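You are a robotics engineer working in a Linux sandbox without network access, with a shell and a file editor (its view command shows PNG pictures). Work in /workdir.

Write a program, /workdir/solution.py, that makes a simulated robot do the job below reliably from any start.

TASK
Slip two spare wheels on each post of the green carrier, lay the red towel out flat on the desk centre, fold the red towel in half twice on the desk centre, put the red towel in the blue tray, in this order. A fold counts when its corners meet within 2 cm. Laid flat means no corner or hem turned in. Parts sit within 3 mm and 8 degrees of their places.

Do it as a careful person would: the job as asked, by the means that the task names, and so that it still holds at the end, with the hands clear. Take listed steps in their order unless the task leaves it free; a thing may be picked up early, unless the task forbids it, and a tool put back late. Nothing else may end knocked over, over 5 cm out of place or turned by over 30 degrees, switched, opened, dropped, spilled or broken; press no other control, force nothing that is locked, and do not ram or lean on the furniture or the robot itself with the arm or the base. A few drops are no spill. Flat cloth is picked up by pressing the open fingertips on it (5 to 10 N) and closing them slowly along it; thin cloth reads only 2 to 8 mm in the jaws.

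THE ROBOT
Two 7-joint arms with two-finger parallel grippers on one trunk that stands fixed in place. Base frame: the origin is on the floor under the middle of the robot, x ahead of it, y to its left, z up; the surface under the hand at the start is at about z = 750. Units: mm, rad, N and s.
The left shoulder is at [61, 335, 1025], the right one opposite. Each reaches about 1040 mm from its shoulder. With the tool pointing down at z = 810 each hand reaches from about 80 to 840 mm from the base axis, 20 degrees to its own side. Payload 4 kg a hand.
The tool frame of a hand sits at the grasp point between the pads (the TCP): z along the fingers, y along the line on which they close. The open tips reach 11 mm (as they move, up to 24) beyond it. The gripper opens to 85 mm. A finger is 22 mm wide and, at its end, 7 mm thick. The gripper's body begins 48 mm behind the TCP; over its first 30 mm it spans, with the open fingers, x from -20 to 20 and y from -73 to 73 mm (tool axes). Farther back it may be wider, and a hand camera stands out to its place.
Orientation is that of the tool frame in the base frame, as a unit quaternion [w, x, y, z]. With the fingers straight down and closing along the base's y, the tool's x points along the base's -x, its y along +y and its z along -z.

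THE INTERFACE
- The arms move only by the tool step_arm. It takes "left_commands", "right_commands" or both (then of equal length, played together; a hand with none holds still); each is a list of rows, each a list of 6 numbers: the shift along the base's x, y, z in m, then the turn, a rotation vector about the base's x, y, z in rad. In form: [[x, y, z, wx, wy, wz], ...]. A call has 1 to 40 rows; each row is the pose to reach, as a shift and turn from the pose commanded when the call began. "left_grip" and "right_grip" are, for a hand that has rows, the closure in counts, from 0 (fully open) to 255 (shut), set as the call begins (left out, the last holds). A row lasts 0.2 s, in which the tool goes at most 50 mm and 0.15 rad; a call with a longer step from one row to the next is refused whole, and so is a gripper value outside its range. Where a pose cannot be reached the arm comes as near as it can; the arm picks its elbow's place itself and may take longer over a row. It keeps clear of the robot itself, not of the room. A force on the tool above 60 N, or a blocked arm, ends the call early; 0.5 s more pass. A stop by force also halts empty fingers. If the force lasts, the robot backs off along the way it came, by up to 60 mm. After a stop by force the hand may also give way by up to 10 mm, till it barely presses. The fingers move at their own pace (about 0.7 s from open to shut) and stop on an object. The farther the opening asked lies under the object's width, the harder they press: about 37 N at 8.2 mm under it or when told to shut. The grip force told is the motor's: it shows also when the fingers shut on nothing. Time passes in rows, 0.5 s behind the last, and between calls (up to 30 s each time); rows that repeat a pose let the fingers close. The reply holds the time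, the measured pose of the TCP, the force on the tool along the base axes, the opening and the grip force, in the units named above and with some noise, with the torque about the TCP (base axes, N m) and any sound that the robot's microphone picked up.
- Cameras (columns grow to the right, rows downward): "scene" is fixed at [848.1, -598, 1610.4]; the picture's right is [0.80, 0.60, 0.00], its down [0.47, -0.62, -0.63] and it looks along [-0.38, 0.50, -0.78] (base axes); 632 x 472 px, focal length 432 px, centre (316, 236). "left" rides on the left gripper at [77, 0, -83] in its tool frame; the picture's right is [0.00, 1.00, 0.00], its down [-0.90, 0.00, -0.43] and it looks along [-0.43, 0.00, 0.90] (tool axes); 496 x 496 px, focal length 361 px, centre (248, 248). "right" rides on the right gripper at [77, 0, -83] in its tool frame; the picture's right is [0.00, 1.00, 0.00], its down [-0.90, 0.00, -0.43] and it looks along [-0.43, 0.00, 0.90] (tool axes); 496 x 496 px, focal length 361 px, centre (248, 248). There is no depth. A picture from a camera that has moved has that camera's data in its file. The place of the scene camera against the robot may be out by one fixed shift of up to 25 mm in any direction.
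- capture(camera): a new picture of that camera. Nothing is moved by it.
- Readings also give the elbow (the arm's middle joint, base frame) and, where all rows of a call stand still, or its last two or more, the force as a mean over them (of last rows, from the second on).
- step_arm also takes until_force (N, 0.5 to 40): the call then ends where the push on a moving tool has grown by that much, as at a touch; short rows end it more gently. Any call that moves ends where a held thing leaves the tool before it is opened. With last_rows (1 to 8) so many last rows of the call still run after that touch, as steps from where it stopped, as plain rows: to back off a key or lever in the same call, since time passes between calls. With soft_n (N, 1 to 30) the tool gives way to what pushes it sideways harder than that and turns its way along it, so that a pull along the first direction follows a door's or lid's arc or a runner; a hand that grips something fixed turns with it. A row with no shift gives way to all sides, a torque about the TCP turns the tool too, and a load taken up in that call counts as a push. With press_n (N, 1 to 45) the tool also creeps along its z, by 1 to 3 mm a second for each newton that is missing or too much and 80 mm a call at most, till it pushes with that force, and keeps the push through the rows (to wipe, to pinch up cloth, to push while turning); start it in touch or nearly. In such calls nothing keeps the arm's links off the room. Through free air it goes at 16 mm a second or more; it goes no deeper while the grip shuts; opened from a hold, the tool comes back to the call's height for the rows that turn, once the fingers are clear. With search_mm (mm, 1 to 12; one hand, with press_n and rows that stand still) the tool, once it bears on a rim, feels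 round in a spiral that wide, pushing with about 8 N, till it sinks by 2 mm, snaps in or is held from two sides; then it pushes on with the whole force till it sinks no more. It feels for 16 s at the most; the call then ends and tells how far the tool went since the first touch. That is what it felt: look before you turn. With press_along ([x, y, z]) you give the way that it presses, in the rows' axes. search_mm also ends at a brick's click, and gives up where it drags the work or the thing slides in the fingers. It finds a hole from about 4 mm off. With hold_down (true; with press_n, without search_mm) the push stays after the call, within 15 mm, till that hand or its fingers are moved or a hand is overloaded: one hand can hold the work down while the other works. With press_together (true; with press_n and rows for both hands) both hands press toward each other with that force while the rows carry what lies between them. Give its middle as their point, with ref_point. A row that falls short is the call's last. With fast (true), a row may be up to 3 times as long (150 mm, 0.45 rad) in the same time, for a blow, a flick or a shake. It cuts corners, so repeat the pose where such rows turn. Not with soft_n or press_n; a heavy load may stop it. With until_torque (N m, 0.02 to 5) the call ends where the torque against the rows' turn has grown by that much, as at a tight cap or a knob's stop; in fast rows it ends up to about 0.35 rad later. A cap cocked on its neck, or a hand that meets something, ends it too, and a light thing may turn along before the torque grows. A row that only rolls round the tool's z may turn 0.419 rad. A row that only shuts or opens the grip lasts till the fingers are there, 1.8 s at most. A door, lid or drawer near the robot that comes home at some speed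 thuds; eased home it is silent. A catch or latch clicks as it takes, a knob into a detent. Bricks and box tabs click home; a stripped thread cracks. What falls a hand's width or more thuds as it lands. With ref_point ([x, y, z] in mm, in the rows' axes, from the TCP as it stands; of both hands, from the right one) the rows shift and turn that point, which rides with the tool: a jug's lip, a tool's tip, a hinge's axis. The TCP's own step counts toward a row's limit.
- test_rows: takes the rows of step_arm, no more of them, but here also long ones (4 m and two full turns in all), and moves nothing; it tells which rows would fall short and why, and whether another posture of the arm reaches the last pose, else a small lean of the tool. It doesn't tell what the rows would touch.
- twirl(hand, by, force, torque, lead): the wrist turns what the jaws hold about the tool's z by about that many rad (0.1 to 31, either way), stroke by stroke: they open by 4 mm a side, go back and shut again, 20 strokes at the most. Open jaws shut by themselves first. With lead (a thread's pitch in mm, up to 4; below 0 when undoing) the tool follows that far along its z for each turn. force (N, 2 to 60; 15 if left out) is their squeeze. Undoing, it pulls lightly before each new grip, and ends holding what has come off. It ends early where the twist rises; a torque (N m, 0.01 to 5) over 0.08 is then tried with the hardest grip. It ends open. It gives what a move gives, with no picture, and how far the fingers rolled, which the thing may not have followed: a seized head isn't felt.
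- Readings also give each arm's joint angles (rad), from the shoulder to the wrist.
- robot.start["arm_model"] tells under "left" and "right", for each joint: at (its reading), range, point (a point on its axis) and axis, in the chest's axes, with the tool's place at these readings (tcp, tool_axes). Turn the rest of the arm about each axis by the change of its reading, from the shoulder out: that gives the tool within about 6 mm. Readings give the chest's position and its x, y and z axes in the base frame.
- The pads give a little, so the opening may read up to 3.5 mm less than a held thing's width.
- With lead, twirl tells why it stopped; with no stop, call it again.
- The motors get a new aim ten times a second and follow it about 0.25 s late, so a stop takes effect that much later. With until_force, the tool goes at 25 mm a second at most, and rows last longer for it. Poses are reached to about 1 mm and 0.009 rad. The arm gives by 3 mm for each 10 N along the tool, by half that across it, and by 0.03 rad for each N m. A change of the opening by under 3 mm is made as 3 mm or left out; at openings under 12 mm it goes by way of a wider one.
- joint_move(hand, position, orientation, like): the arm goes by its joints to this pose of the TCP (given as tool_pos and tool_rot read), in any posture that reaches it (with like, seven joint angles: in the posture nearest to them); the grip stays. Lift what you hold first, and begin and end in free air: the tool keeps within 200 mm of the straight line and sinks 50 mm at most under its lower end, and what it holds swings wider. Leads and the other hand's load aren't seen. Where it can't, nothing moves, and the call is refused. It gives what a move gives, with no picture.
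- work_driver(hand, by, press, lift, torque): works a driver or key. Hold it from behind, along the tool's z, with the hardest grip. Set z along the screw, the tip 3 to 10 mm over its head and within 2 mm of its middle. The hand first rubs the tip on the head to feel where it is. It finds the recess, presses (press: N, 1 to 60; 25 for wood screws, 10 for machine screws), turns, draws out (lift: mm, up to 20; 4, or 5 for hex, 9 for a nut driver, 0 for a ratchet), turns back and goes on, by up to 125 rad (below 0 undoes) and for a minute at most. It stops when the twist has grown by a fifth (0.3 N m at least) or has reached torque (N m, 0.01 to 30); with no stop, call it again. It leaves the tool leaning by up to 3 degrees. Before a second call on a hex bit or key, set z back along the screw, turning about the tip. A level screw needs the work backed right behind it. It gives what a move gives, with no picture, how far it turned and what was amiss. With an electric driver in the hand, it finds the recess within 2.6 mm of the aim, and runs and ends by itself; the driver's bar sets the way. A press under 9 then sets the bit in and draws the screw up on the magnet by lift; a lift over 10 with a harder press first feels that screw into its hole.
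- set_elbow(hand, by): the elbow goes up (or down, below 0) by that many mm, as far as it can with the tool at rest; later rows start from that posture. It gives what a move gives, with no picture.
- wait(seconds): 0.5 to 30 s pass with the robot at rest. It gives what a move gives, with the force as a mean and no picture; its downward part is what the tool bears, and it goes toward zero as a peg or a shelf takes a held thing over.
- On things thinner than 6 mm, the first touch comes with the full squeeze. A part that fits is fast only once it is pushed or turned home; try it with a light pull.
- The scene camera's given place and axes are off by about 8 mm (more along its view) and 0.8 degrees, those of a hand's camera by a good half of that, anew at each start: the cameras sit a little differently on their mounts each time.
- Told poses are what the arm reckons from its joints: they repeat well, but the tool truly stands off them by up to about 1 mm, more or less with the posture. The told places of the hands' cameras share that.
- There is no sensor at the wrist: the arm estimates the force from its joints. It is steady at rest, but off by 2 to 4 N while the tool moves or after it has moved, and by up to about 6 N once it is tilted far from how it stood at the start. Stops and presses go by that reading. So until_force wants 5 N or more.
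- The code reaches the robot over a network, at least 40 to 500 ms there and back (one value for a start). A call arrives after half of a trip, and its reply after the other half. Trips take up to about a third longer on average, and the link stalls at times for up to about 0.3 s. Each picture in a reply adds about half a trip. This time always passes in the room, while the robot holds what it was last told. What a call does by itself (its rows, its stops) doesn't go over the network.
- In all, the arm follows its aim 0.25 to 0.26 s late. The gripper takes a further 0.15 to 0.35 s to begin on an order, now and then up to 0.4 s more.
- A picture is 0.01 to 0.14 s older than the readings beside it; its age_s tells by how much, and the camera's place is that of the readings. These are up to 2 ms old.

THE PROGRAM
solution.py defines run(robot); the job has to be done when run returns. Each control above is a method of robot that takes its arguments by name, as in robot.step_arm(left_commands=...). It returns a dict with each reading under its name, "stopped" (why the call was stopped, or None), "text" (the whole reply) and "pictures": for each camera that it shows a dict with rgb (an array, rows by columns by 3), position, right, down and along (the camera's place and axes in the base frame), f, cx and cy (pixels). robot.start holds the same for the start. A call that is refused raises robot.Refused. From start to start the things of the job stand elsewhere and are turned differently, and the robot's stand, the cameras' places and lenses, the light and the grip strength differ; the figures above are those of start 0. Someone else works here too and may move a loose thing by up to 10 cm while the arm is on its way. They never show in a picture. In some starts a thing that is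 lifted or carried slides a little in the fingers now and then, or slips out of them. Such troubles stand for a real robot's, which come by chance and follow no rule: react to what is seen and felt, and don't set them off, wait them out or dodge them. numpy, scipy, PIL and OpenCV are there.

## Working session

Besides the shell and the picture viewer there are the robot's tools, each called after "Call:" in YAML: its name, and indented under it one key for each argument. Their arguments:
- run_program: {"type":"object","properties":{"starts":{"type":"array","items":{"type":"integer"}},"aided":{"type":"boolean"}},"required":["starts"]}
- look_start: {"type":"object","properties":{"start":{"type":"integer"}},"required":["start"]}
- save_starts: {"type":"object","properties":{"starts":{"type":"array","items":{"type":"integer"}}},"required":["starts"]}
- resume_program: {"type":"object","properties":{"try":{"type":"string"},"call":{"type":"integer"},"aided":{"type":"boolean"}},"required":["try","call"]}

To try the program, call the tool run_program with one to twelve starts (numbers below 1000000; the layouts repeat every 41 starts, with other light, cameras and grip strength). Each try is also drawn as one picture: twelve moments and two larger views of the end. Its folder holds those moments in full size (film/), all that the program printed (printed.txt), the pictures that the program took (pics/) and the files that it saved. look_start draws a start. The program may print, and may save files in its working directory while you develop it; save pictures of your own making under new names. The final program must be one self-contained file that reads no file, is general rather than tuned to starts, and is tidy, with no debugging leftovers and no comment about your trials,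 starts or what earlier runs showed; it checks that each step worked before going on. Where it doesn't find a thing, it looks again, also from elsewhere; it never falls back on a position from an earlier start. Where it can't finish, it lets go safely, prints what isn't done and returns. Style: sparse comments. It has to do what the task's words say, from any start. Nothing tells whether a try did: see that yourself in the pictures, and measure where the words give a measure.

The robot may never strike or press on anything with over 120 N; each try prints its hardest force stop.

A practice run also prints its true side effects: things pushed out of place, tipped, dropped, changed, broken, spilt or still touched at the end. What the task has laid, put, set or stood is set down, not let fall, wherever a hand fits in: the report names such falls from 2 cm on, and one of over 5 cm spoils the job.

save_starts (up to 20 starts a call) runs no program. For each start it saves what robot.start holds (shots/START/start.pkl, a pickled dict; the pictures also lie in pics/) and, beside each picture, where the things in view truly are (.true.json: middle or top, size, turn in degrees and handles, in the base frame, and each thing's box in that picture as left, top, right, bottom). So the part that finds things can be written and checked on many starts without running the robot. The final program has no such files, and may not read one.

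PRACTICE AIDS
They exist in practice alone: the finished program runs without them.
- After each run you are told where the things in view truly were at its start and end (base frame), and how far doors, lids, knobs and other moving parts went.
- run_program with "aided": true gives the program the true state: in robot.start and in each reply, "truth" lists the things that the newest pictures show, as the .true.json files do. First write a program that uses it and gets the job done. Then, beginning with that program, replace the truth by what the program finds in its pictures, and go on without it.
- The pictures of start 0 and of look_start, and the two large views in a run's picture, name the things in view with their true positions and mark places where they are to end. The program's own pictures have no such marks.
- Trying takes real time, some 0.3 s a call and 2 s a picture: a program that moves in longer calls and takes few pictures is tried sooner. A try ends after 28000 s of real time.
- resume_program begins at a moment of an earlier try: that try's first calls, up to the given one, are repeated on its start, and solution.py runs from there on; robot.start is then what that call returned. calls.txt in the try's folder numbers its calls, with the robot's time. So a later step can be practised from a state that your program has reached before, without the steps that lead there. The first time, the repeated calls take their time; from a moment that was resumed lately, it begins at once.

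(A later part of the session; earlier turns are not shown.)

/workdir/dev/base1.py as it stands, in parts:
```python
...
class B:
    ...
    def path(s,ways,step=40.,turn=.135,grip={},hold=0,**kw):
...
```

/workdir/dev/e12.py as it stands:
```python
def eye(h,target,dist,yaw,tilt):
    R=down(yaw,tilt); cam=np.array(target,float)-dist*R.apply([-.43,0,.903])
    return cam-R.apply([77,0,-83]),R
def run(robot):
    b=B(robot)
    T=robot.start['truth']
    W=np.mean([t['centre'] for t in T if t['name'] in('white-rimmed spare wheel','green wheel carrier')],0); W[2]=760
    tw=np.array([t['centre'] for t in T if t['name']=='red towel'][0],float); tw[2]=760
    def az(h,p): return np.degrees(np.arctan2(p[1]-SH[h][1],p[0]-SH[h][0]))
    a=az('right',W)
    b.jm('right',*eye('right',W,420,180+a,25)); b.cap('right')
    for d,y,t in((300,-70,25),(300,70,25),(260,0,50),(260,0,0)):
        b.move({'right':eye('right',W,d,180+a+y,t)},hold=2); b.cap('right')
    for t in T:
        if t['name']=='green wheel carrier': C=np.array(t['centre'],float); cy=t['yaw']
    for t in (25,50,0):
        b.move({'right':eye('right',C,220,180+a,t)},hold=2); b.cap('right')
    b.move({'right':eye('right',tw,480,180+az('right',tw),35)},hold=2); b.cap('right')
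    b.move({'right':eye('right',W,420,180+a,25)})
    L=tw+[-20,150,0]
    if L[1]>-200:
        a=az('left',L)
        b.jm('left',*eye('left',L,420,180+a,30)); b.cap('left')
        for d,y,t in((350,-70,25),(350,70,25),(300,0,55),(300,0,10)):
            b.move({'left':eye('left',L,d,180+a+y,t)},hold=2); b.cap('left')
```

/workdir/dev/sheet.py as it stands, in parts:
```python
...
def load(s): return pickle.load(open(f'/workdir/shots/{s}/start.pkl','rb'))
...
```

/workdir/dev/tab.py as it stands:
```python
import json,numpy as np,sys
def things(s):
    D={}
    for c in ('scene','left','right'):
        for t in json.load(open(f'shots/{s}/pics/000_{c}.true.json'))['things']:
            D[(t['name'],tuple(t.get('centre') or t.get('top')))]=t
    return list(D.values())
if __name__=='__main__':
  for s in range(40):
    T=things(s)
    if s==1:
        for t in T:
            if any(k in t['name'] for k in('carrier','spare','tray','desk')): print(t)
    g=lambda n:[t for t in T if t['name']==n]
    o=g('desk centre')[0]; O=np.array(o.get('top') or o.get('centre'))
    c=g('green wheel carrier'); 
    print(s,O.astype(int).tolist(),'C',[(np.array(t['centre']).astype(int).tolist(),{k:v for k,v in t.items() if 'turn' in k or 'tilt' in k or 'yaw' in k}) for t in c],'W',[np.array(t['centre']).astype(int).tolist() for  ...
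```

View /workdir/v/a.png

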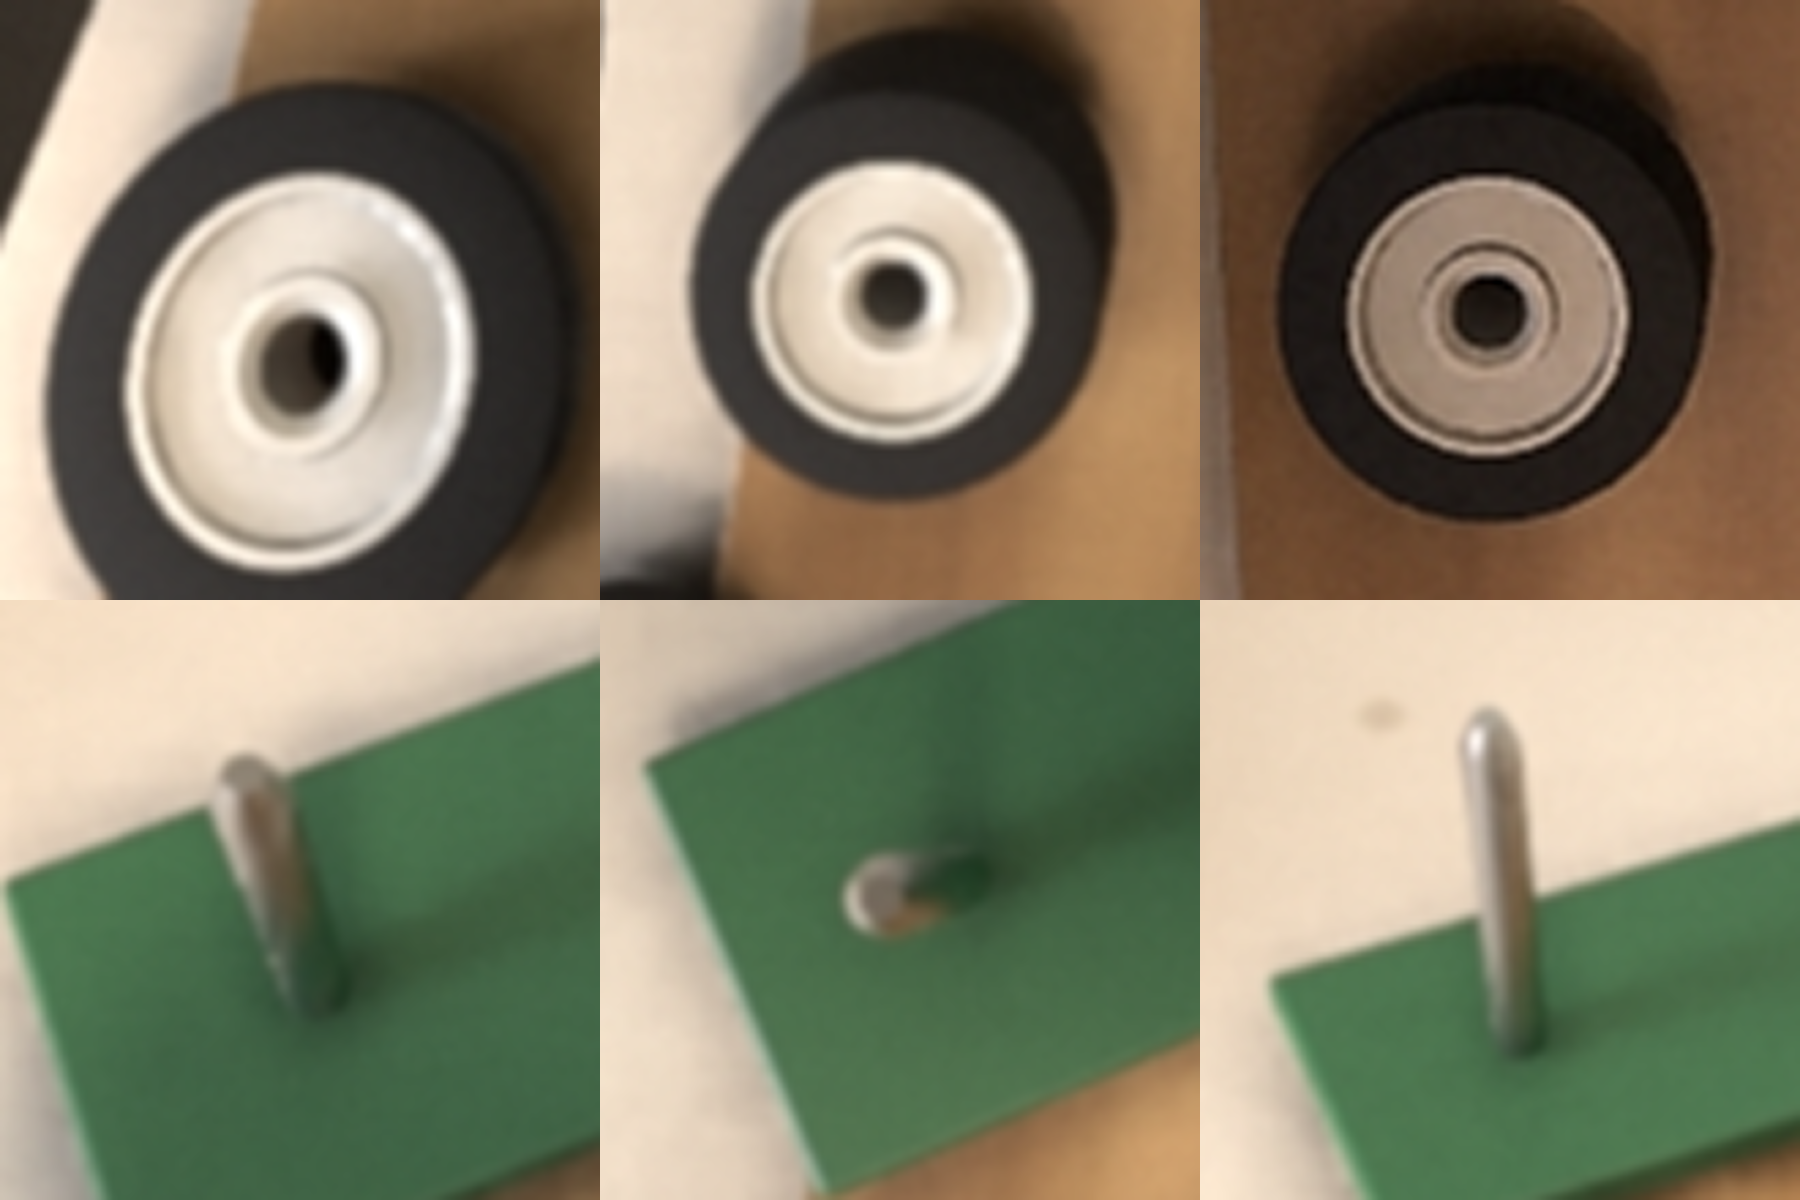

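```bash
mkdir -p /workdir/src && cd /workdir && cat > src/00_head.py <<'E'
"""Mounts four wheels on the carrier, then flattens the towel, folds it twice and puts it in the tray."""
import itertools

import cv2
import numpy as np
from scipy import ndimage
from scipy.optimize import least_squares
from scipy.spatial.transform import Rotation as Rot

HANDS = ('left', 'right')
SHOULDER = {'left': np.array([61., 335., 1025.]), 'right': np.array([61., -335., 1025.])}
UP = np.array([0., 0., 1.])
DESK = 750.
LENS_AT, LENS_ALONG = np.array([77., 0., -83.]), np.array([-.43, 0., .903])


class GiveUp(Exception):
    """A step could not be finished."""


def unit(v):
    v = np.asarray(v, float)
    return v / np.maximum(np.linalg.norm(v, axis=-1, keepdims=True), 1e-9)


def norm(v):
    return np.linalg.norm(v, axis=-1)


def at(xy, z):
    xy = np.asarray(xy, float)[..., :2]
    return np.concatenate([xy, np.broadcast_to(z, xy.shape[:-1])[..., None]], -1)


def cross2(a, b):
    return a[..., 0] * b[..., 1] - a[..., 1] * b[..., 0]


def left_of(v):
    return np.stack([-v[..., 1], v[..., 0]], -1)


def heading(v):
    return float(np.degrees(np.arctan2(v[1], v[0])))


def toward(degrees):
    return np.array([np.cos(np.radians(degrees)), np.sin(np.radians(degrees))])


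def between(a, b):
    return float(np.degrees(np.arccos(np.clip(unit(a) @ unit(b), -1, 1))))


def swing(a, b):
    """The shortest rotation that takes direction a to direction b."""
    return Rot.from_rotvec(unit(np.cross(a, b)) * np.radians(between(a, b)))


E
cat > src/10_view.py <<'E'
# ---------------------------------------------------------------- cameras

class View:
    """A picture with its camera's place, corrected by the mount's error (shift in mm, turn in rad)."""

    def __init__(self, picture, error=np.zeros(6)):
        self.rgb = np.ascontiguousarray(np.asarray(picture['rgb'])[..., :3], np.uint8)
        self.f = float(picture['f'])
        self.centre = np.array([picture['cx'], picture['cy']], float) - .5
        axes = np.array([picture['right'], picture['down'], picture['along']], float).T
        self.told = np.array(picture['position'], float), Rot.from_matrix(axes).as_matrix()
        self.correct(error)

    def correct(self, error):
        place, axes = self.told
        self.place = place + axes @ error[:3]
        self.axes = axes @ Rot.from_rotvec(error[3:]).as_matrix()

    def project(self, points):
        q = (np.asarray(points, float) - self.place) @ self.axes
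        return self.centre + self.f * q[..., :2] / np.maximum(q[..., 2:], 1.)

    def rays(self, pixels):
        return unit(at((np.asarray(pixels, float) - self.centre) / self.f, 1.) @ self.axes.T)

    def on_level(self, pixels, z):
        rays = self.rays(pixels)
        return self.place + rays * (z - self.place[2]) / np.minimum(rays[..., 2:], -1e-3)

    def inside(self, pixels, margin=3):
        size = np.array(self.rgb.shape[1::-1])
        return np.all((pixels >= margin) & (pixels <= size - 1 - margin), -1)

    def size_of(self, mm, point):
        return mm * self.f / max((point - self.place) @ self.axes[:, 2], 1.)


def sample(image, pixels):
    return ndimage.map_coordinates(image, [pixels[..., 1], pixels[..., 0]], order=1, mode='nearest', output=float)


def triangulate(places, rays, track):
    across = np.eye(3) - rays[:, :, None] * rays[:, None, :]
    a, b = np.zeros((track.max() + 1, 3, 3)), np.zeros((track.max() + 1, 3))
    np.add.at(a, track, across)
    np.add.at(b, track, np.einsum('nij,nj->ni', across, places))
    return np.linalg.solve(a + 1e-9 * np.eye(3), b[..., None])[..., 0]


def feature_tracks(views):
    """Rows of (track, view, column, row) for features on the desk that three or more views share."""
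    sift = cv2.SIFT_create(contrastThreshold=.02)
    found = []
    for view in views:
        grey = cv2.resize(cv2.cvtColor(view.rgb, cv2.COLOR_RGB2GRAY), None, fx=2, fy=2, interpolation=cv2.INTER_CUBIC)
        keys, marks = sift.detectAndCompute(grey, None)
        small = [i for i, k in enumerate(keys) if k.size < 40]
        found.append((np.array([keys[i].pt for i in small]).reshape(-1, 2) / 2 - .375, marks[small] if small else None))
    group = {}
    for i, j in itertools.combinations(range(len(views)), 2):
        (pi, di), (pj, dj) = found[i], found[j]
        if len(pi) < 2 or len(pj) < 2:
            continue
        gap = norm(views[i].on_level(pi, DESK + 15)[:, None] - views[j].on_level(pj, DESK + 15)[None])
        unlike = np.sqrt(np.maximum((di ** 2).sum(1)[:, None] + (dj ** 2).sum(1) - 2 * di @ dj.T, 0))
        unlike[gap > 35] = 400
        for a, b in enumerate(unlike.argmin(1)):
            others = unlike[a][norm(pj - pj[b]) > 2]
            if unlike[a, b] < min(240, .75 * others.min(initial=400)) and unlike[:, b].argmin() == a:
                ends = [(i, *pi[a]), (j, *pj[b])]
                merged = set(ends).union(*(group.get(e, ()) for e in ends))
                group.update({e: merged for e in merged})
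    tracks = [g for g in {id(g): g for g in group.values()}.values() if 3 <= len(g) == len({e[0] for e in g})]
    return np.array([(n, *e) for n, g in enumerate(tracks) for e in sorted(g)]).reshape(-1, 4)


def mount_error(views):
    """The error of a hand camera's mount that makes its views agree, or None."""
    rows = feature_tracks(views)

    def misses(error):
        places, rays, seen = np.zeros((len(rows), 3)), np.zeros((len(rows), 3)), np.zeros((len(rows), 2))
        for n, view in enumerate(views):
            view.correct(error)
            places[index == n], rays[index == n] = view.place, view.rays(rows[index == n, 2:])
        points = triangulate(places, rays, track)[track]
        for n, view in enumerate(views):
            seen[index == n] = view.project(points[index == n])
        return seen - rows[:, 2:]

    error, spread = np.zeros(6), np.array([5, 5, 5, .01, .01, .01])
    for limit in (3., 1.2, 1.2):
        if len(set(rows[:, 0])) < 15:
            return None
        track, index = np.unique(rows[:, 0], return_inverse=True)[1], rows[:, 1]
        error = least_squares(lambda e: np.append(misses(e), .5 * e / spread), error, x_scale=spread,
                              loss='soft_l1', f_scale=.4).x
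        rows = rows[~np.isin(track, track[norm(misses(error)) > limit])]
    return error


E
cat > dev/load.py <<'E'
import json,glob,cv2,numpy as np,sys,os,time
np.set_printoptions(precision=2,suppress=True,linewidth=200)
def lib(*parts):
    ns={}
    for f in sorted(glob.glob('/workdir/src/*.py')):
        exec(compile(open(f).read(),f,'exec'),ns)
    return ns
globals().update({k:v for k,v in lib().items() if not k.startswith('__')})
def pic(f):
    d=json.load(open(f[:-4]+'.json')); d['rgb']=cv2.imread(f)[...,::-1]; return d
def pics(run,cam): return sorted(glob.glob(f'/workdir/runs/{run}/pics/*_{cam}.png'))
sys.path.insert(0,'/workdir/dev')
from tab import things
def tile(ims,cols,out='/workdir/v/a.png',sc=1.):
    ims=[cv2.resize(i,None,fx=sc,fy=sc,interpolation=cv2.INTER_AREA if sc<1 else cv2.INTER_CUBIC) for i in ims]
    ims=[np.dstack([i]*3) if i.ndim==2 else i for i in ims]
    H=max(i.shape[0] for i in ims); W=max(i.shape[1] for i in ims)
    ims=[cv2.copyMakeBorder(np.ascontiguousarray(i),0,H-i.shape[0],0,W-i.shape[1],0) for i in ims]
    while len(ims)%cols: ims.append(ims[0]*0)
    cv2.imwrite(out,np.vstack([np.hstack(ims[i:i+cols]) for i in range(0,len(ims),cols)])[...,::-1])
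E
cat > dev/t_cal.py <<'E'
from load import *
for s in (1,5,11,13,14,23):
    for cam in ('right','left'):
        F=pics(f'023_start{s}',cam)[1:]
        if not F: continue
        for sel in ([0,1,2,3,4],[0,1,2,3],[0,1,2]) + (([0,1,2,3,4,5,6,7],) if cam=='right' else ()):
            V=[View(pic(F[i])) for i in sel]; t=time.time()
            r=feature_tracks(V); e=mount_error(V)
            print(s,cam,len(sel),len(set(r[:,0])),None if e is None else (e[:3],np.degrees(e[3:])),'%.1fs'%(time.time()-t))
E
python dev/t_cal.py
```

```text
1 right 5 69 (array([-1.34, -4.87, -3.72]), array([ 0.18,  0.06, -0.  ])) 1.6s
1 right 4 56 (array([-1.3 , -5.03, -4.13]), array([ 0.16,  0.06, -0.06])) 1.2s
1 right 3 34 (array([-1.36, -5.08,  0.63]), array([0.16, 0.07, 0.07])) 0.9s
1 right 8 119 (array([-1.47, -4.69, -2.75]), array([ 0.2 ,  0.08, -0.01])) 2.6s
1 left 5 89 (array([ 3.03, -0.45,  1.06]), array([-0.48, -0.15, -0.36])) 1.6s
1 left 4 65 (array([ 2.98,  0.51, -1.32]), array([-0.34, -0.11,  0.22])) 1.2s
1 left 3 47 (array([ 3.11,  0.62, -1.41]), array([-0.33, -0.13,  0.09])) 0.9s
5 right 5 136 (array([-5.31,  2.67, -0.71]), array([-0.25,  0.07, -0.05])) 3.5s
5 right 4 104 (array([-5.41,  2.74, -0.82]), array([-0.24,  0.08, -0.14])) 2.4s
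5 right 3 39 (array([-5.37,  2.75,  0.01]), array([-0.23,  0.07, -0.  ])) 1.5s
5 right 8 258 (array([-5.27,  2.48, -0.48]), array([-0.28,  0.09, -0.34])) 7.7s
11 right 5 99 (array([-3.1 ,  4.44, -8.47]), array([-0.1 , -0.09,  0.03])) 2.1s
11 right 4 75 (array([-3.26,  4.15, -6.97]), array([-0.14, -0.08,  0.5 ])) 1.6s
11 right 3 48 (array([-2.79,  4.  , -0.13]), array([-0.17, -0.14, -0.03])) 1.1s
11 right 8 162 (array([-3.2 ,  4.07, -9.07]), array([-0.16, -0.08,  0.48])) 3.7s
11 left 5 177 (array([ 0.02,  1.75, -1.13]), array([ 0.05, -0.34,  0.33])) 7.1s
11 left 4 124 (array([-0.35,  2.14, -0.02]), array([ 0.1 , -0.28,  0.53])) 4.7s
11 left 3 84 (array([-0.61,  1.15,  0.5 ]), array([-0.05, -0.23,  0.15])) 2.6s
13 right 5 90 (array([-3.66,  4.92,  2.07]), array([-0.28,  0.21,  3.13])) 2.1s
13 right 4 70 (array([-3.48,  4.89,  1.78]), array([-0.29,  0.2 ,  3.34])) 1.7s
13 right 3 42 (array([-2.39,  4.58, -0.54]), array([-0.39,  0.09,  0.13])) 1.1s
13 right 8 144 (array([-1.95,  3.95, -0.38]), array([-0.48, -0.  , -0.23])) 3.8s
13 left 5 128 (array([ 2.57, -0.53, -3.73]), array([0.06, 0.12, 0.99])) 2.2s
13 left 4 102 (array([ 2.74, -0.42, -4.4 ]), array([0.08, 0.11, 0.91])) 1.8s
13 left 3 73 (array([ 2.85, -0.45, -4.89]), array([ 0.09,  0.09, -0.1 ])) 1.1s
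14 right 5 166 (array([-2.38,  3.49,  3.65]), array([-0.23,  0.26, -0.44])) 13.6s
14 right 4 103 (array([-2.36,  3.7 ,  4.47]), array([-0.19,  0.26, -0.62])) 9.4s
14 right 3 40 None 5.3s
14 right 8 438 (array([-2.36,  3.17,  4.22]), array([-0.27,  0.24,  0.05])) 29.6s
14 left 5 79 (array([-3.88,  0.37, -3.38]), array([ 0.25,  0.18, -0.32])) 2.1s
14 left 4 59 (array([-1.76, -1.24,  3.22]), array([-0.03, -0.17, -0.42])) 1.5s
14 left 3 37 (array([-3.34, -1.57,  2.47]), array([-0.07,  0.08, -0.  ])) 1.1s
23 right 5 121 (array([-0.12,  0.4 ,  0.52]), array([-0.26, -0.2 ,  0.05])) 9.7s
23 right 4 73 None 6.7s
23 right 3 29 None 3.4s
23 right 8 350 (array([-0.33,  0.28,  1.39]), array([-0.28, -0.17,  0.34])) 20.3s
23 left 5 59 (array([ 4.37, -3.27,  2.12]), array([-0.12,  0.07,  0.75])) 1.6s
23 left 4 47 (array([ 4.64, -3.27,  0.83]), array([-0.13,  0.05,  1.36])) 1.3s
23 left 3 35 (array([ 5.71, -1.65, -2.47]), array([ 0.13, -0.14, -0.01])) 0.9s
```

```bash
cd /workdir && cat > src/20_parts.py <<'E'
# ---------------------------------------------------------------- wheels and carrier

RIM, TYRE, WHEEL_HIGH = 17., 25., 24.
PLATE = np.array([144., 60., 8.])
POST_OUT, POST_HIGH = 42., 58.


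def find_edges(image, pixels, outward, span):
    """Where the image falls most steeply along each outward line, with the levels on both sides."""
    steps = np.arange(-span - 2, span + 2.01, .5)
    profile = sample(image, pixels[:, None] + steps[:, None] * outward[:, None])
    fall = -ndimage.gaussian_filter1d(profile, 1.5, axis=1, order=1, mode='nearest')
    k, n = fall[:, 4:-4].argmax(1) + 4, np.arange(len(pixels))
    a, b, c = fall[n, k - 1], fall[n, k], fall[n, k + 1]
    shift = steps[k] + .25 * np.clip((a - c) / np.minimum(a - 2 * b + c, -1e-9), -1, 1)
    return pixels + shift[:, None] * outward, profile[n, k - 4], profile[n, k + 4]


class Wheel:
    """The middle of a wheel's upper face and its axis."""

    def __init__(self, top, axis=UP):
        self.top, self.axis = np.array(top, float), unit(axis)

    @property
    def middle(self):
        return self.top - self.axis * WHEEL_HIGH / 2

    @property
    def tilt(self):
        return between(self.axis, UP)

    def circle(self, radius, n=72):
        angle = np.linspace(0, 2 * np.pi, n, endpoint=False)
        return self.top + swing(UP, self.axis).apply(radius * np.stack([np.cos(angle), np.sin(angle), 0 * angle], 1))

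    def rim_pixels(self, view, span):
        guess = view.project(self.circle(RIM))
        outward = unit(guess - view.project(self.top))
        found, bright, dark = find_edges(view.rgb[..., 1], guess, outward, max(2., view.size_of(span, self.top)))
        good = view.inside(found) & (bright > 1.6 * dark + 8)
        return found[good] if good.mean() > .5 else found[:0]

    def rim_misses(self, view, pixels):
        rays = view.rays(pixels)
        hits = view.place + rays * ((self.top - view.place) @ self.axis / (rays @ self.axis))[:, None]
        return (norm(hits - self.top) - RIM) * view.size_of(1, self.top)

    def moved(self, x):
        return Wheel(self.top + x[:3], self.axis + at(x[3:], 0) / 30)

    def refined(self, views, spans=(4., 2., 1.)):
        """The wheel near this one that the views show, or None."""
        wheel = self
        for span in spans:
            edges = [(v, e) for v in views for e in [wheel.rim_pixels(v, span)] if len(e)]
            if not edges:
                return None
            fit = least_squares(lambda x: np.concatenate([wheel.moved(x).rim_misses(v, e) for v, e in edges] + [x / 20]),
                                np.zeros(5), loss='soft_l1', f_scale=.3)
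            wheel = wheel.moved(fit.x)
        return wheel if (abs(fit.fun) < .8).sum() > 40 * len(edges) else None


def spot_wheels(view, level=DESK + 30):
    """Rough places of the white discs with a black ring round them."""
    white = cv2.GaussianBlur(view.rgb[..., 1], (0, 0), .8)
    found = []
    for threshold in (110, 80, 140, 60, 45, 33):
        for outline in cv2.findContours((white > threshold).astype(np.uint8), cv2.RETR_LIST, cv2.CHAIN_APPROX_NONE)[0]:
            if not 20 < len(outline) < 700:
                continue
            pixel, sizes, _ = cv2.fitEllipse(outline)
            if not np.isfinite(sizes).all() or not .93 < cv2.contourArea(outline) / (np.pi / 4 * np.prod(sizes) + 1e-6) < 1.05:
                continue
            wheel = Wheel(view.on_level(pixel, level))
            if not .72 < max(sizes) / view.size_of(2 * RIM, wheel.top) < 1.4 or any(norm(w.top - wheel.top) < 15 for w in found):
                continue
            outline = outline[:, 0] - np.array(pixel)
            rim = np.median([sample(view.rgb[..., c], pixel + .7 * outline) for c in range(3)], 1)
            tyre = np.percentile(sample(white, pixel + 1.25 * outline), 85)
            if rim[1] > 1.8 * tyre + 8 and rim.min() > .55 * rim.max():
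                found.append(wheel)
    return found


def greenness(rgb):
    rgb = cv2.GaussianBlur(rgb.astype(np.float32), (0, 0), .6)
    return (rgb[..., 1] - np.maximum(rgb[..., 0], rgb[..., 2])) / (rgb[..., 1] + 15)


class Carrier:
    """The middle of the plate's upper face and its axes: along, across, up."""

    def __init__(self, top, turn):
        self.top, self.turn = np.array(top, float), turn
        self.along, self.across, self.axis = turn.as_matrix().T

    def foot(self, post):
        return self.top + self.along * POST_OUT * (2 * post - 1)

    def tip(self, post):
        return self.foot(post) + self.axis * POST_HIGH

    def corners(self):
        return self.top + self.turn.apply(np.array(list(itertools.product((-.5, .5), (-.5, .5), (0, -1)))) * PLATE)

    def moved(self, x):
        return Carrier(self.top + x[:3], Rot.from_rotvec(x[3:] / 50) * self.turn)

    def edge_pixels(self, view, green, span):
        corners = view.project(self.corners())
        ring = cv2.convexHull(corners.astype(np.float32), returnPoints=False)[:, 0]
        edges = []
        for i, j in zip(ring, np.roll(ring, -1)):
            length = norm(corners[j] - corners[i])
            if i // 2 != j // 2 and 12 < length < 2000:
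                guess = corners[i] + np.linspace(.05, .95, int(length / 3))[:, None] * (corners[j] - corners[i])
                outward = np.tile(-left_of(unit(corners[j] - corners[i])), (len(guess), 1))
                found, inner, outer = find_edges(green, guess, outward, max(2., view.size_of(span, self.top)))
                edges += [(i, j, *p) for p in found[view.inside(found) & (inner > .08) & (outer < .02)]]
        return np.array(edges).reshape(-1, 4)

    def edge_misses(self, view, edges):
        corners = view.project(self.corners())
        a, b = corners[edges[:, 0].astype(int)], corners[edges[:, 1].astype(int)]
        return cross2(unit(b - a), edges[:, 2:] - a)

    def refined(self, views, spans=(9., 4., 2., 1.2)):
        carrier, greens = self, [greenness(v.rgb) for v in views]
        for span in spans:
            edges = [(v, carrier.edge_pixels(v, g, span)) for v, g in zip(views, greens)]
            fit = least_squares(lambda x: np.concatenate([carrier.moved(x).edge_misses(v, e) for v, e in edges] + [x / 5]),
                                np.zeros(6), loss='cauchy', f_scale=span / 3)
            carrier = carrier.moved(fit.x)
        carrier.fit = fit.fun
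        return carrier if (abs(fit.fun) < .8).sum() > 40 * len(views) else None


def spot_carrier(view, near=None):
    """Rough place of the green plate."""
    mask = cv2.morphologyEx((greenness(view.rgb) > .08).astype(np.uint8), cv2.MORPH_OPEN, np.ones((2, 2)))
    best = 30, None
    for outline in cv2.findContours(mask, cv2.RETR_EXTERNAL, cv2.CHAIN_APPROX_NONE)[0]:
        if len(outline) > 30:
            flat = view.on_level(outline[:, 0], DESK + 11)[:, :2]
            middle, (a, b), angle = cv2.minAreaRect(flat.astype(np.float32))
            miss = abs(max(a, b) - PLATE[0]) + abs(min(a, b) - PLATE[1])
            if miss < best[0]:
                best = miss, Carrier(at(middle, DESK + 13), Rot.from_euler('z', angle + 90 * (a < b), degrees=True))
    return best[1]


E
cat > dev/t_wh.py <<'E'
from load import *
import load
ims=[]
for s in (1,5,11,13,14,23):
    F=pics(f'023_start{s}','right')[1:9]
    V=[View(pic(f)) for f in F]
    T=things(s); TW=[t for t in T if t['name']=='white-rimmed spare wheel']; TC=[t for t in T if t['name']=='green wheel carrier'][0]
    print(s,[len(spot_wheels(v)) for v in V],[spot_carrier(v) is not None for v in V])
    W=spot_wheels(V[0])
    E=[]
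    for w in W:
        for v in V:
            c=[x for x in spot_wheels(v) if norm(x.top-w.top)<25]
            if c:
                x=c[0].refined([v])
                if x: E.append((W.index(w),v,x.rim_pixels(v,1.)))
    G=Wheel.refined.__globals__
    def res(x):
        for v in V: v.correct(x[:6]*[1,1,1,.01,.01,.01])
        G['RIM']=17+x[-1]
        return np.concatenate([W[i].moved(x[7+5*i:12+5*i]).rim_misses(v,e)+x[6] for i,v,e in E])
    r=least_squares(res,np.zeros(8+5*len(W)),loss='soft_l1',f_scale=.3); x=r.x; res(x); G['RIM']=17.
    print('  mount',x[:3],np.degrees(x[3:6]*.01),'bias px',x[6].round(2),'rim',(17+x[-1]).round(2),'rms',r.fun.std().round(2))
    for i,w in enumerate(W):
        w=w.moved(x[7+5*i:12+5*i]); t=min(TW,key=lambda t:norm(w.middle-t['centre']))
        print('   ',w.middle-t['centre'],round(w.tilt,1),t['tilt'],'| single',[ (None if y is None else (round(float(norm((y.top-w.top)[:2])),1),round(float((y.top-w.top)[2]),1),round(between(y.axis,w.axis)))) for v in V[1:5] for y in [Wheel(w.top+[1,1,1]).refined([v])]])
    np.save(f'/workdir/dev/mount{s}.npy',x[:6]*[1,1,1,.01,.01,.01])
    c0=spot_carrier(V[0]); c=c0.refined(V)
    print('  carrier',c.top+c.axis*25-TC['centre'],heading(c.along)%180,TC['yaw']%180,between(c.axis,UP),TC['tilt'],np.median(abs(c.fit)))
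    for sel in ([5],[5,6],[5,7],[1,2]):
        d=c0.refined([V[i] for i in sel]); print('     ',sel,None if d is None else (d.tip(0)-c.tip(0),d.tip(1)-c.tip(1),round(between(d.axis,c.axis),1)))
    for v in (V[3],V[5],V[6],V[7]):
        p=v.project(c.top+c.axis*20); K=3; o=p-110
        im=cv2.warpAffine(v.rgb,np.array([[K,0,-K*o[0]],[0,K,-K*o[1]]]),(660,660),flags=cv2.INTER_CUBIC)
        for P in list(c.corners())+[c.tip(0),c.tip(1),c.foot(0),c.foot(1)]:
            cv2.circle(im,tuple(np.round((v.project(P)-o)*K).astype(int)),2,(255,0,0),-1)
        ims.append(im)
tile(ims[:12],4,sc=.75)
E
python dev/t_wh.py
```

```text
1 [4, 4, 4, 3, 4, 2, 1, 4] [True, True, True, True, True, True, True, True]
  mount [-1.4  -4.48 -2.92] [0.26 0.08 0.03] bias px -0.83 rim 15.88 rms 0.13
    [-0.16  0.99  1.73] 0.9 0 | single [(2.7, -7.8, 1), (3.1, -8.9, 1), (2.2, -9.0, 1), (5.6, -6.0, 0)]
    [-0.2   0.68  1.36] 12.4 13 | single [(3.0, -7.9, 1), (2.5, -7.5, 1), (3.6, -9.1, 1), (5.5, -6.3, 0)]
    [-0.01  0.98  1.72] 0.4 0 | single [(1.5, -7.5, 0), (1.7, -7.4, 1), (4.1, -7.8, 1), (4.5, -7.2, 0)]
    [-0.01  1.04  1.71] 0.5 0 | single [(1.3, -7.4, 3), (0.9, -7.8, 3), (4.1, -7.4, 1), (3.5, -7.2, 0)]
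  carrier [3.84 2.76 1.96] 122.88142938856663 123.0 10.389251716692685 4 0.46030282510299614
      [5] (array([-6.07, -2.74, -1.34]), array([-5.93, -2.6 , -2.49]), 5.5)
      [5, 6] (array([0.44, 0.45, 0.62]), array([0.51, 0.51, 0.32]), 0.8)
      [5, 7] (array([-6.03, -2.96, -0.94]), array([-5.82, -2.78, -1.71]), 5.4)
      [1, 2] (array([-0.46,  1.  , -2.14]), array([-0.06,  1.33, -3.74]), 1.3)
5 [4, 4, 4, 4, 4, 3, 2, 4] [True, True, True, True, True, True, True, True]
  mount [-5.31  2.04 -0.85] [-0.37  0.09 -0.37] bias px -0.55 rim 15.89 rms 0.21
    [-0.29 -0.38  0.94] 10.0 11 | single [(4.5, -11.9, 0), (4.1, -12.4, 0), (2.6, -11.5, 1), (8.8, -9.3, 0)]
    [-0.57  0.41  0.88] 0.5 0 | single [(3.1, -11.6, 0), (2.9, -11.7, 0), (3.3, -10.5, 0), (6.7, -9.3, 0)]
    [-0.5   0.28  1.14] 13.1 14 | single [(3.5, -11.4, 1), (3.4, -11.8, 1), (3.8, -11.5, 1), (6.1, -9.7, 0)]
    [-0.26  0.25  0.89] 0.5 0 | single [(2.0, -10.6, 1), (2.2, -10.8, 1), (4.1, -10.0, 1), (3.8, -10.4, 0)]
  carrier [ 0.36 -1.08  1.99] 45.095477453331526 45.0 2.1068377265952782 0 0.3034227015654527
      [5] (array([-3.22,  0.29, -0.68]), array([-3.22,  0.23,  1.51]), 2.6)
      [5, 6] (array([-1.62,  1.28,  0.08]), array([-1.64,  1.31,  0.34]), 1.8)
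      [5, 7] (array([-1.98,  2.87,  0.33]), array([-2.  ,  2.89, -0.29]), 3.0)
      [1, 2] (array([ 1.76, -1.74, -0.37]), array([ 1.72, -1.7 , -0.61]), 1.9)
11 [4, 4, 4, 3, 3, 0, 0, 1] [True, True, True, True, True, True, True, True]
  mount [-3.32  4.05 -9.56] [-0.16 -0.05  0.45] bias px -0.55 rim 15.94 rms 0.23
    [-1.47  0.94  1.45] 10.6 12 | single [(3.8, -10.2, 0), (3.1, -9.2, 2), (1.4, -10.9, 0), (8.1, -8.6, 0)]
    [-1.49  0.86  1.52] 0.2 0 | single [(4.0, -10.0, 1), (4.3, -10.3, 1), None, None]
    [-1.5   1.01  1.23] 0.6 0 | single [(2.2, -10.6, 2), (2.2, -11.0, 1), (4.7, -9.7, 1), (6.4, -9.8, 1)]
    [-1.37  1.43  1.17] 13.8 14 | single [(3.5, -10.6, 0), (3.3, -9.8, 1), (7.6, -8.8, 0), (4.1, -10.2, 1)]
  carrier [0.52 0.98 2.42] 79.38472470516741 79.0 4.304250538887946 1 0.34833032790481866
      [5] (array([-4.48,  1.5 , -1.56]), array([-4.59,  1.5 , -2.12]), 4.3)
      [5, 6] (array([ 1.09, -0.17,  0.  ]), array([ 1.11, -0.16,  0.22]), 1.1)
      [5, 7] (array([-4.38,  0.64, -1.61]), array([-4.51,  0.67, -1.39]), 4.0)
      [1, 2] (array([-0.24, -0.22, -3.8 ]), array([-0.64, -0.11, -2.79]), 1.8)
13 [4, 4, 4, 4, 4, 1, 1, 3] [True, True, True, True, True, True, True, True]
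  mount [-4.39  5.17  0.63] [-0.3   0.48 -0.55] bias px -0.54 rim 15.98 rms 0.62
    [1.41 0.56 1.43] 13.4 14 | single [(3.9, -10.2, 0), (3.8, -10.5, 1), (0.9, -10.4, 22), (8.0, -8.5, 0)]
    [1.24 0.82 1.32] 0.8 0 | single [(2.4, -10.1, 0), (2.3, -10.1, 1), (3.7, -9.2, 1), (5.8, -7.9, 0)]
    [1.28 0.79 1.45] 0.4 0 | single [(1.8, -10.4, 2), (1.9, -9.7, 2), (5.0, -9.3, 1), (4.5, -9.0, 0)]
    [1.05 0.4  1.19] 10.8 12 | single [(2.9, -9.5, 1), (2.9, -9.0, 1), (6.7, -7.5, 0), (4.0, -8.5, 1)]
  carrier [3.82 2.23 1.51] 112.68807864593941 112.0 6.725079344306303 2 0.576971019731757
      [5] (array([-4.53, -1.66, -1.12]), array([-4.36, -1.58, -1.17]), 4.2)
      [5, 6] (array([ 2.17, -0.27,  1.03]), array([ 2.37, -0.19,  1.59]), 1.9)
      [5, 7] (array([-1.73,  0.15, -0.33]), array([-1.61,  0.2 , -0.74]), 1.1)
      [1, 2] (array([ 4.26, -1.89, -3.42]), array([ 3.41, -2.36,  0.71]), 3.2)
14 [5, 4, 4, 3, 4, 3, 2, 4] [True, True, True, True, True, True, True, True]
  mount [-1.66  3.14  4.01] [-0.28  0.11  0.14] bias px -0.4 rim 15.85 rms 0.24
    [-0.69  0.14  1.53] 14.4 15 | single [(5.6, -14.0, 1), (5.5, -14.2, 0), None, (11.2, -11.0, 0)]
    [-0.73 -0.36  1.29] 13.7 14 | single [(5.1, -14.1, 0), (5.0, -14.4, 0), (5.1, -13.0, 0), (9.5, -11.3, 0)]
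    [-0.35  0.36  1.14] 0.4 0 | single [(2.6, -14.2, 1), (2.7, -14.1, 1), (5.5, -12.6, 0), (5.4, -11.4, 0)]
    [-1.01  0.33  1.2 ] 0.2 0 | single [(2.2, -13.6, 1), (2.3, -14.1, 0), (5.5, -12.9, 0), (5.1, -11.6, 0)]
    [-15.72 158.    -7.74] 19.9 0 | single [None, None, None, None]
  carrier [2.71 0.64 2.73] 91.52944789360632 92.0 5.3829838718903495 0 0.29637418730559695
      [5] (array([-5.72, -0.53, -1.22]), array([-5.75, -0.53, -0.67]), 5.3)
      [5, 6] (array([-0.09, -0.03, -0.21]), array([-0.14, -0.03,  0.03]), 0.2)
      [5, 7] (array([-8.81, -0.82, -0.44]), array([-8.83, -0.82,  0.11]), 8.1)
      [1, 2] (array([ 0.6 , -0.94, -2.57]), array([ 0.28, -0.95, -1.58]), 0.8)
23 [4, 4, 4, 3, 4, 2, 1, 4] [True, True, True, True, True, True, True, True]
  mount [0.05 0.22 1.15] [-0.28 -0.24  0.47] bias px -0.43 rim 15.86 rms 0.16
    [-0.32 -0.94  1.66] 10.9 11 | single [(5.5, -13.7, 1), (5.3, -13.1, 1), (3.2, -11.4, 2), (10.7, -10.8, 0)]
    [-0.35 -0.71  1.54] 0.5 0 | single [(3.4, -13.4, 1), (3.4, -14.0, 0), (1.1, -13.1, 1), (9.1, -10.8, 0)]
    [-0.47 -0.72  1.46] 0.3 0 | single [(1.0, -13.8, 1), (1.0, -13.2, 1), (4.1, -13.7, 2), (5.3, -11.2, 0)]
    [-0.45 -0.63  1.46] 0.4 0 | single [(3.1, -12.8, 1), (3.4, -13.6, 0), (5.4, -12.8, 1), (6.3, -11.5, 0)]
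  carrier [ 1.63 -1.    2.3 ] 45.134704002062506 45.0 7.2288275078417605 4 0.39482656485492384
      [5] (array([-3.91,  2.31, -1.78]), array([-3.95,  2.41, -1.13]), 4.1)
      [5, 6] (array([-1.46,  0.73, -1.11]), array([-1.47,  0.77, -0.78]), 1.4)
      [5, 7] (array([-3.73,  2.06, -1.68]), array([-3.8 ,  2.2 , -0.99]), 3.7)
      [1, 2] (array([-1.46, -0.24, -4.36]), array([-1.85,  0.31, -2.21]), 2.8)
```

View /workdir/v/a.png

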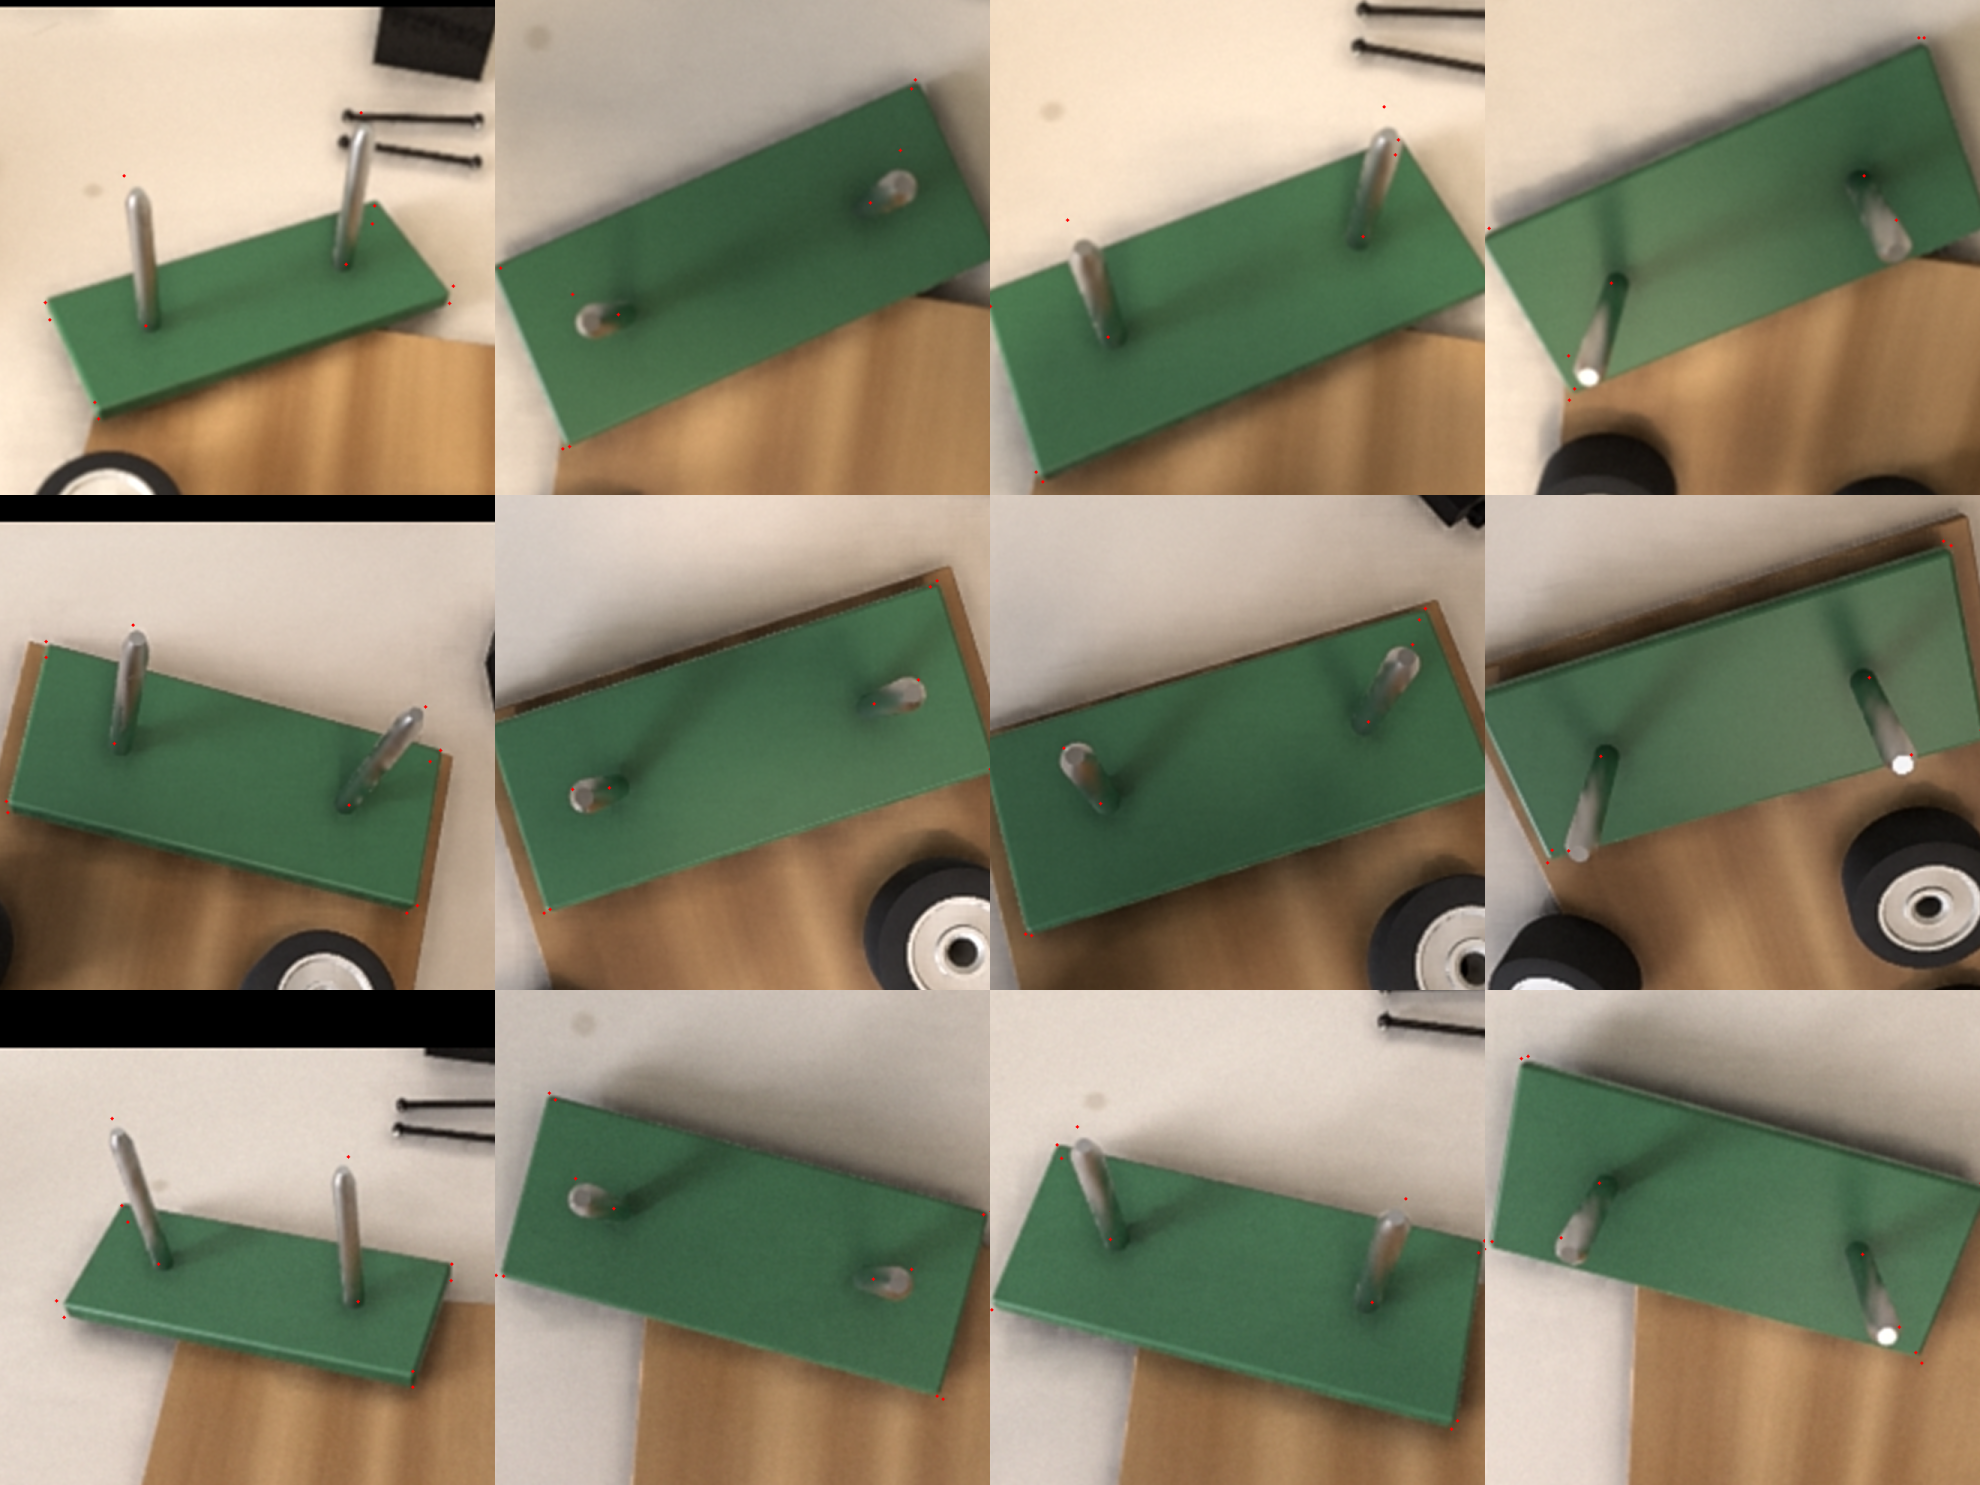

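```bash
cd /workdir && python - <<'E'
s=open('src/20_parts.py').read()
s=s.replace("RIM, TYRE, WHEEL_HIGH = 17., 25., 24.","RIM, TYRE, WHEEL_HIGH = 15.9, 25., 24.")
s=s.replace("return (norm(hits - self.top) - RIM) * view.size_of(1, self.top)","return (norm(hits - self.top) - RIM) * view.size_of(1, self.top) - GLOW")
s=s.replace("POST_OUT, POST_HIGH = 42., 58.","POST_OUT, POST_HIGH, POST = 42., 58., 4.\nGLOW = .5")
open('src/20_parts.py','w').write(s)
E
cat > dev/t_car.py <<'E'
from load import *
G=Wheel.refined.__globals__
ims=[]
def green2(rgb):
    rgb=cv2.GaussianBlur(rgb.astype(np.float32),(0,0),.6)
    return (rgb[...,1]-rgb[...,0])
for s in (1,5,11,13,14,23):
    F=pics(f'023_start{s}','right')[1:9]; e=np.load(f'/workdir/dev/mount{s}.npy')
    V=[View(pic(f),e) for f in F]
    c=spot_carrier(V[0]).refined(V)
    for v in (V[0],V[5],V[7]):
        p=v.project(c.top+c.axis*20); K=3; o=p-110
        for g in (greenness(v.rgb)*400+100,green2(v.rgb)*2+110):
            ims.append(np.clip(cv2.warpAffine(g,np.array([[K,0,-K*o[0]],[0,K,-K*o[1]]]),(660,660),flags=cv2.INTER_CUBIC),0,255).astype(np.uint8))
tile(ims[:6]+ims[12:18]+ims[24:30],6,sc=.5)
E
python dev/t_car.py
```

```text
(no output)
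```

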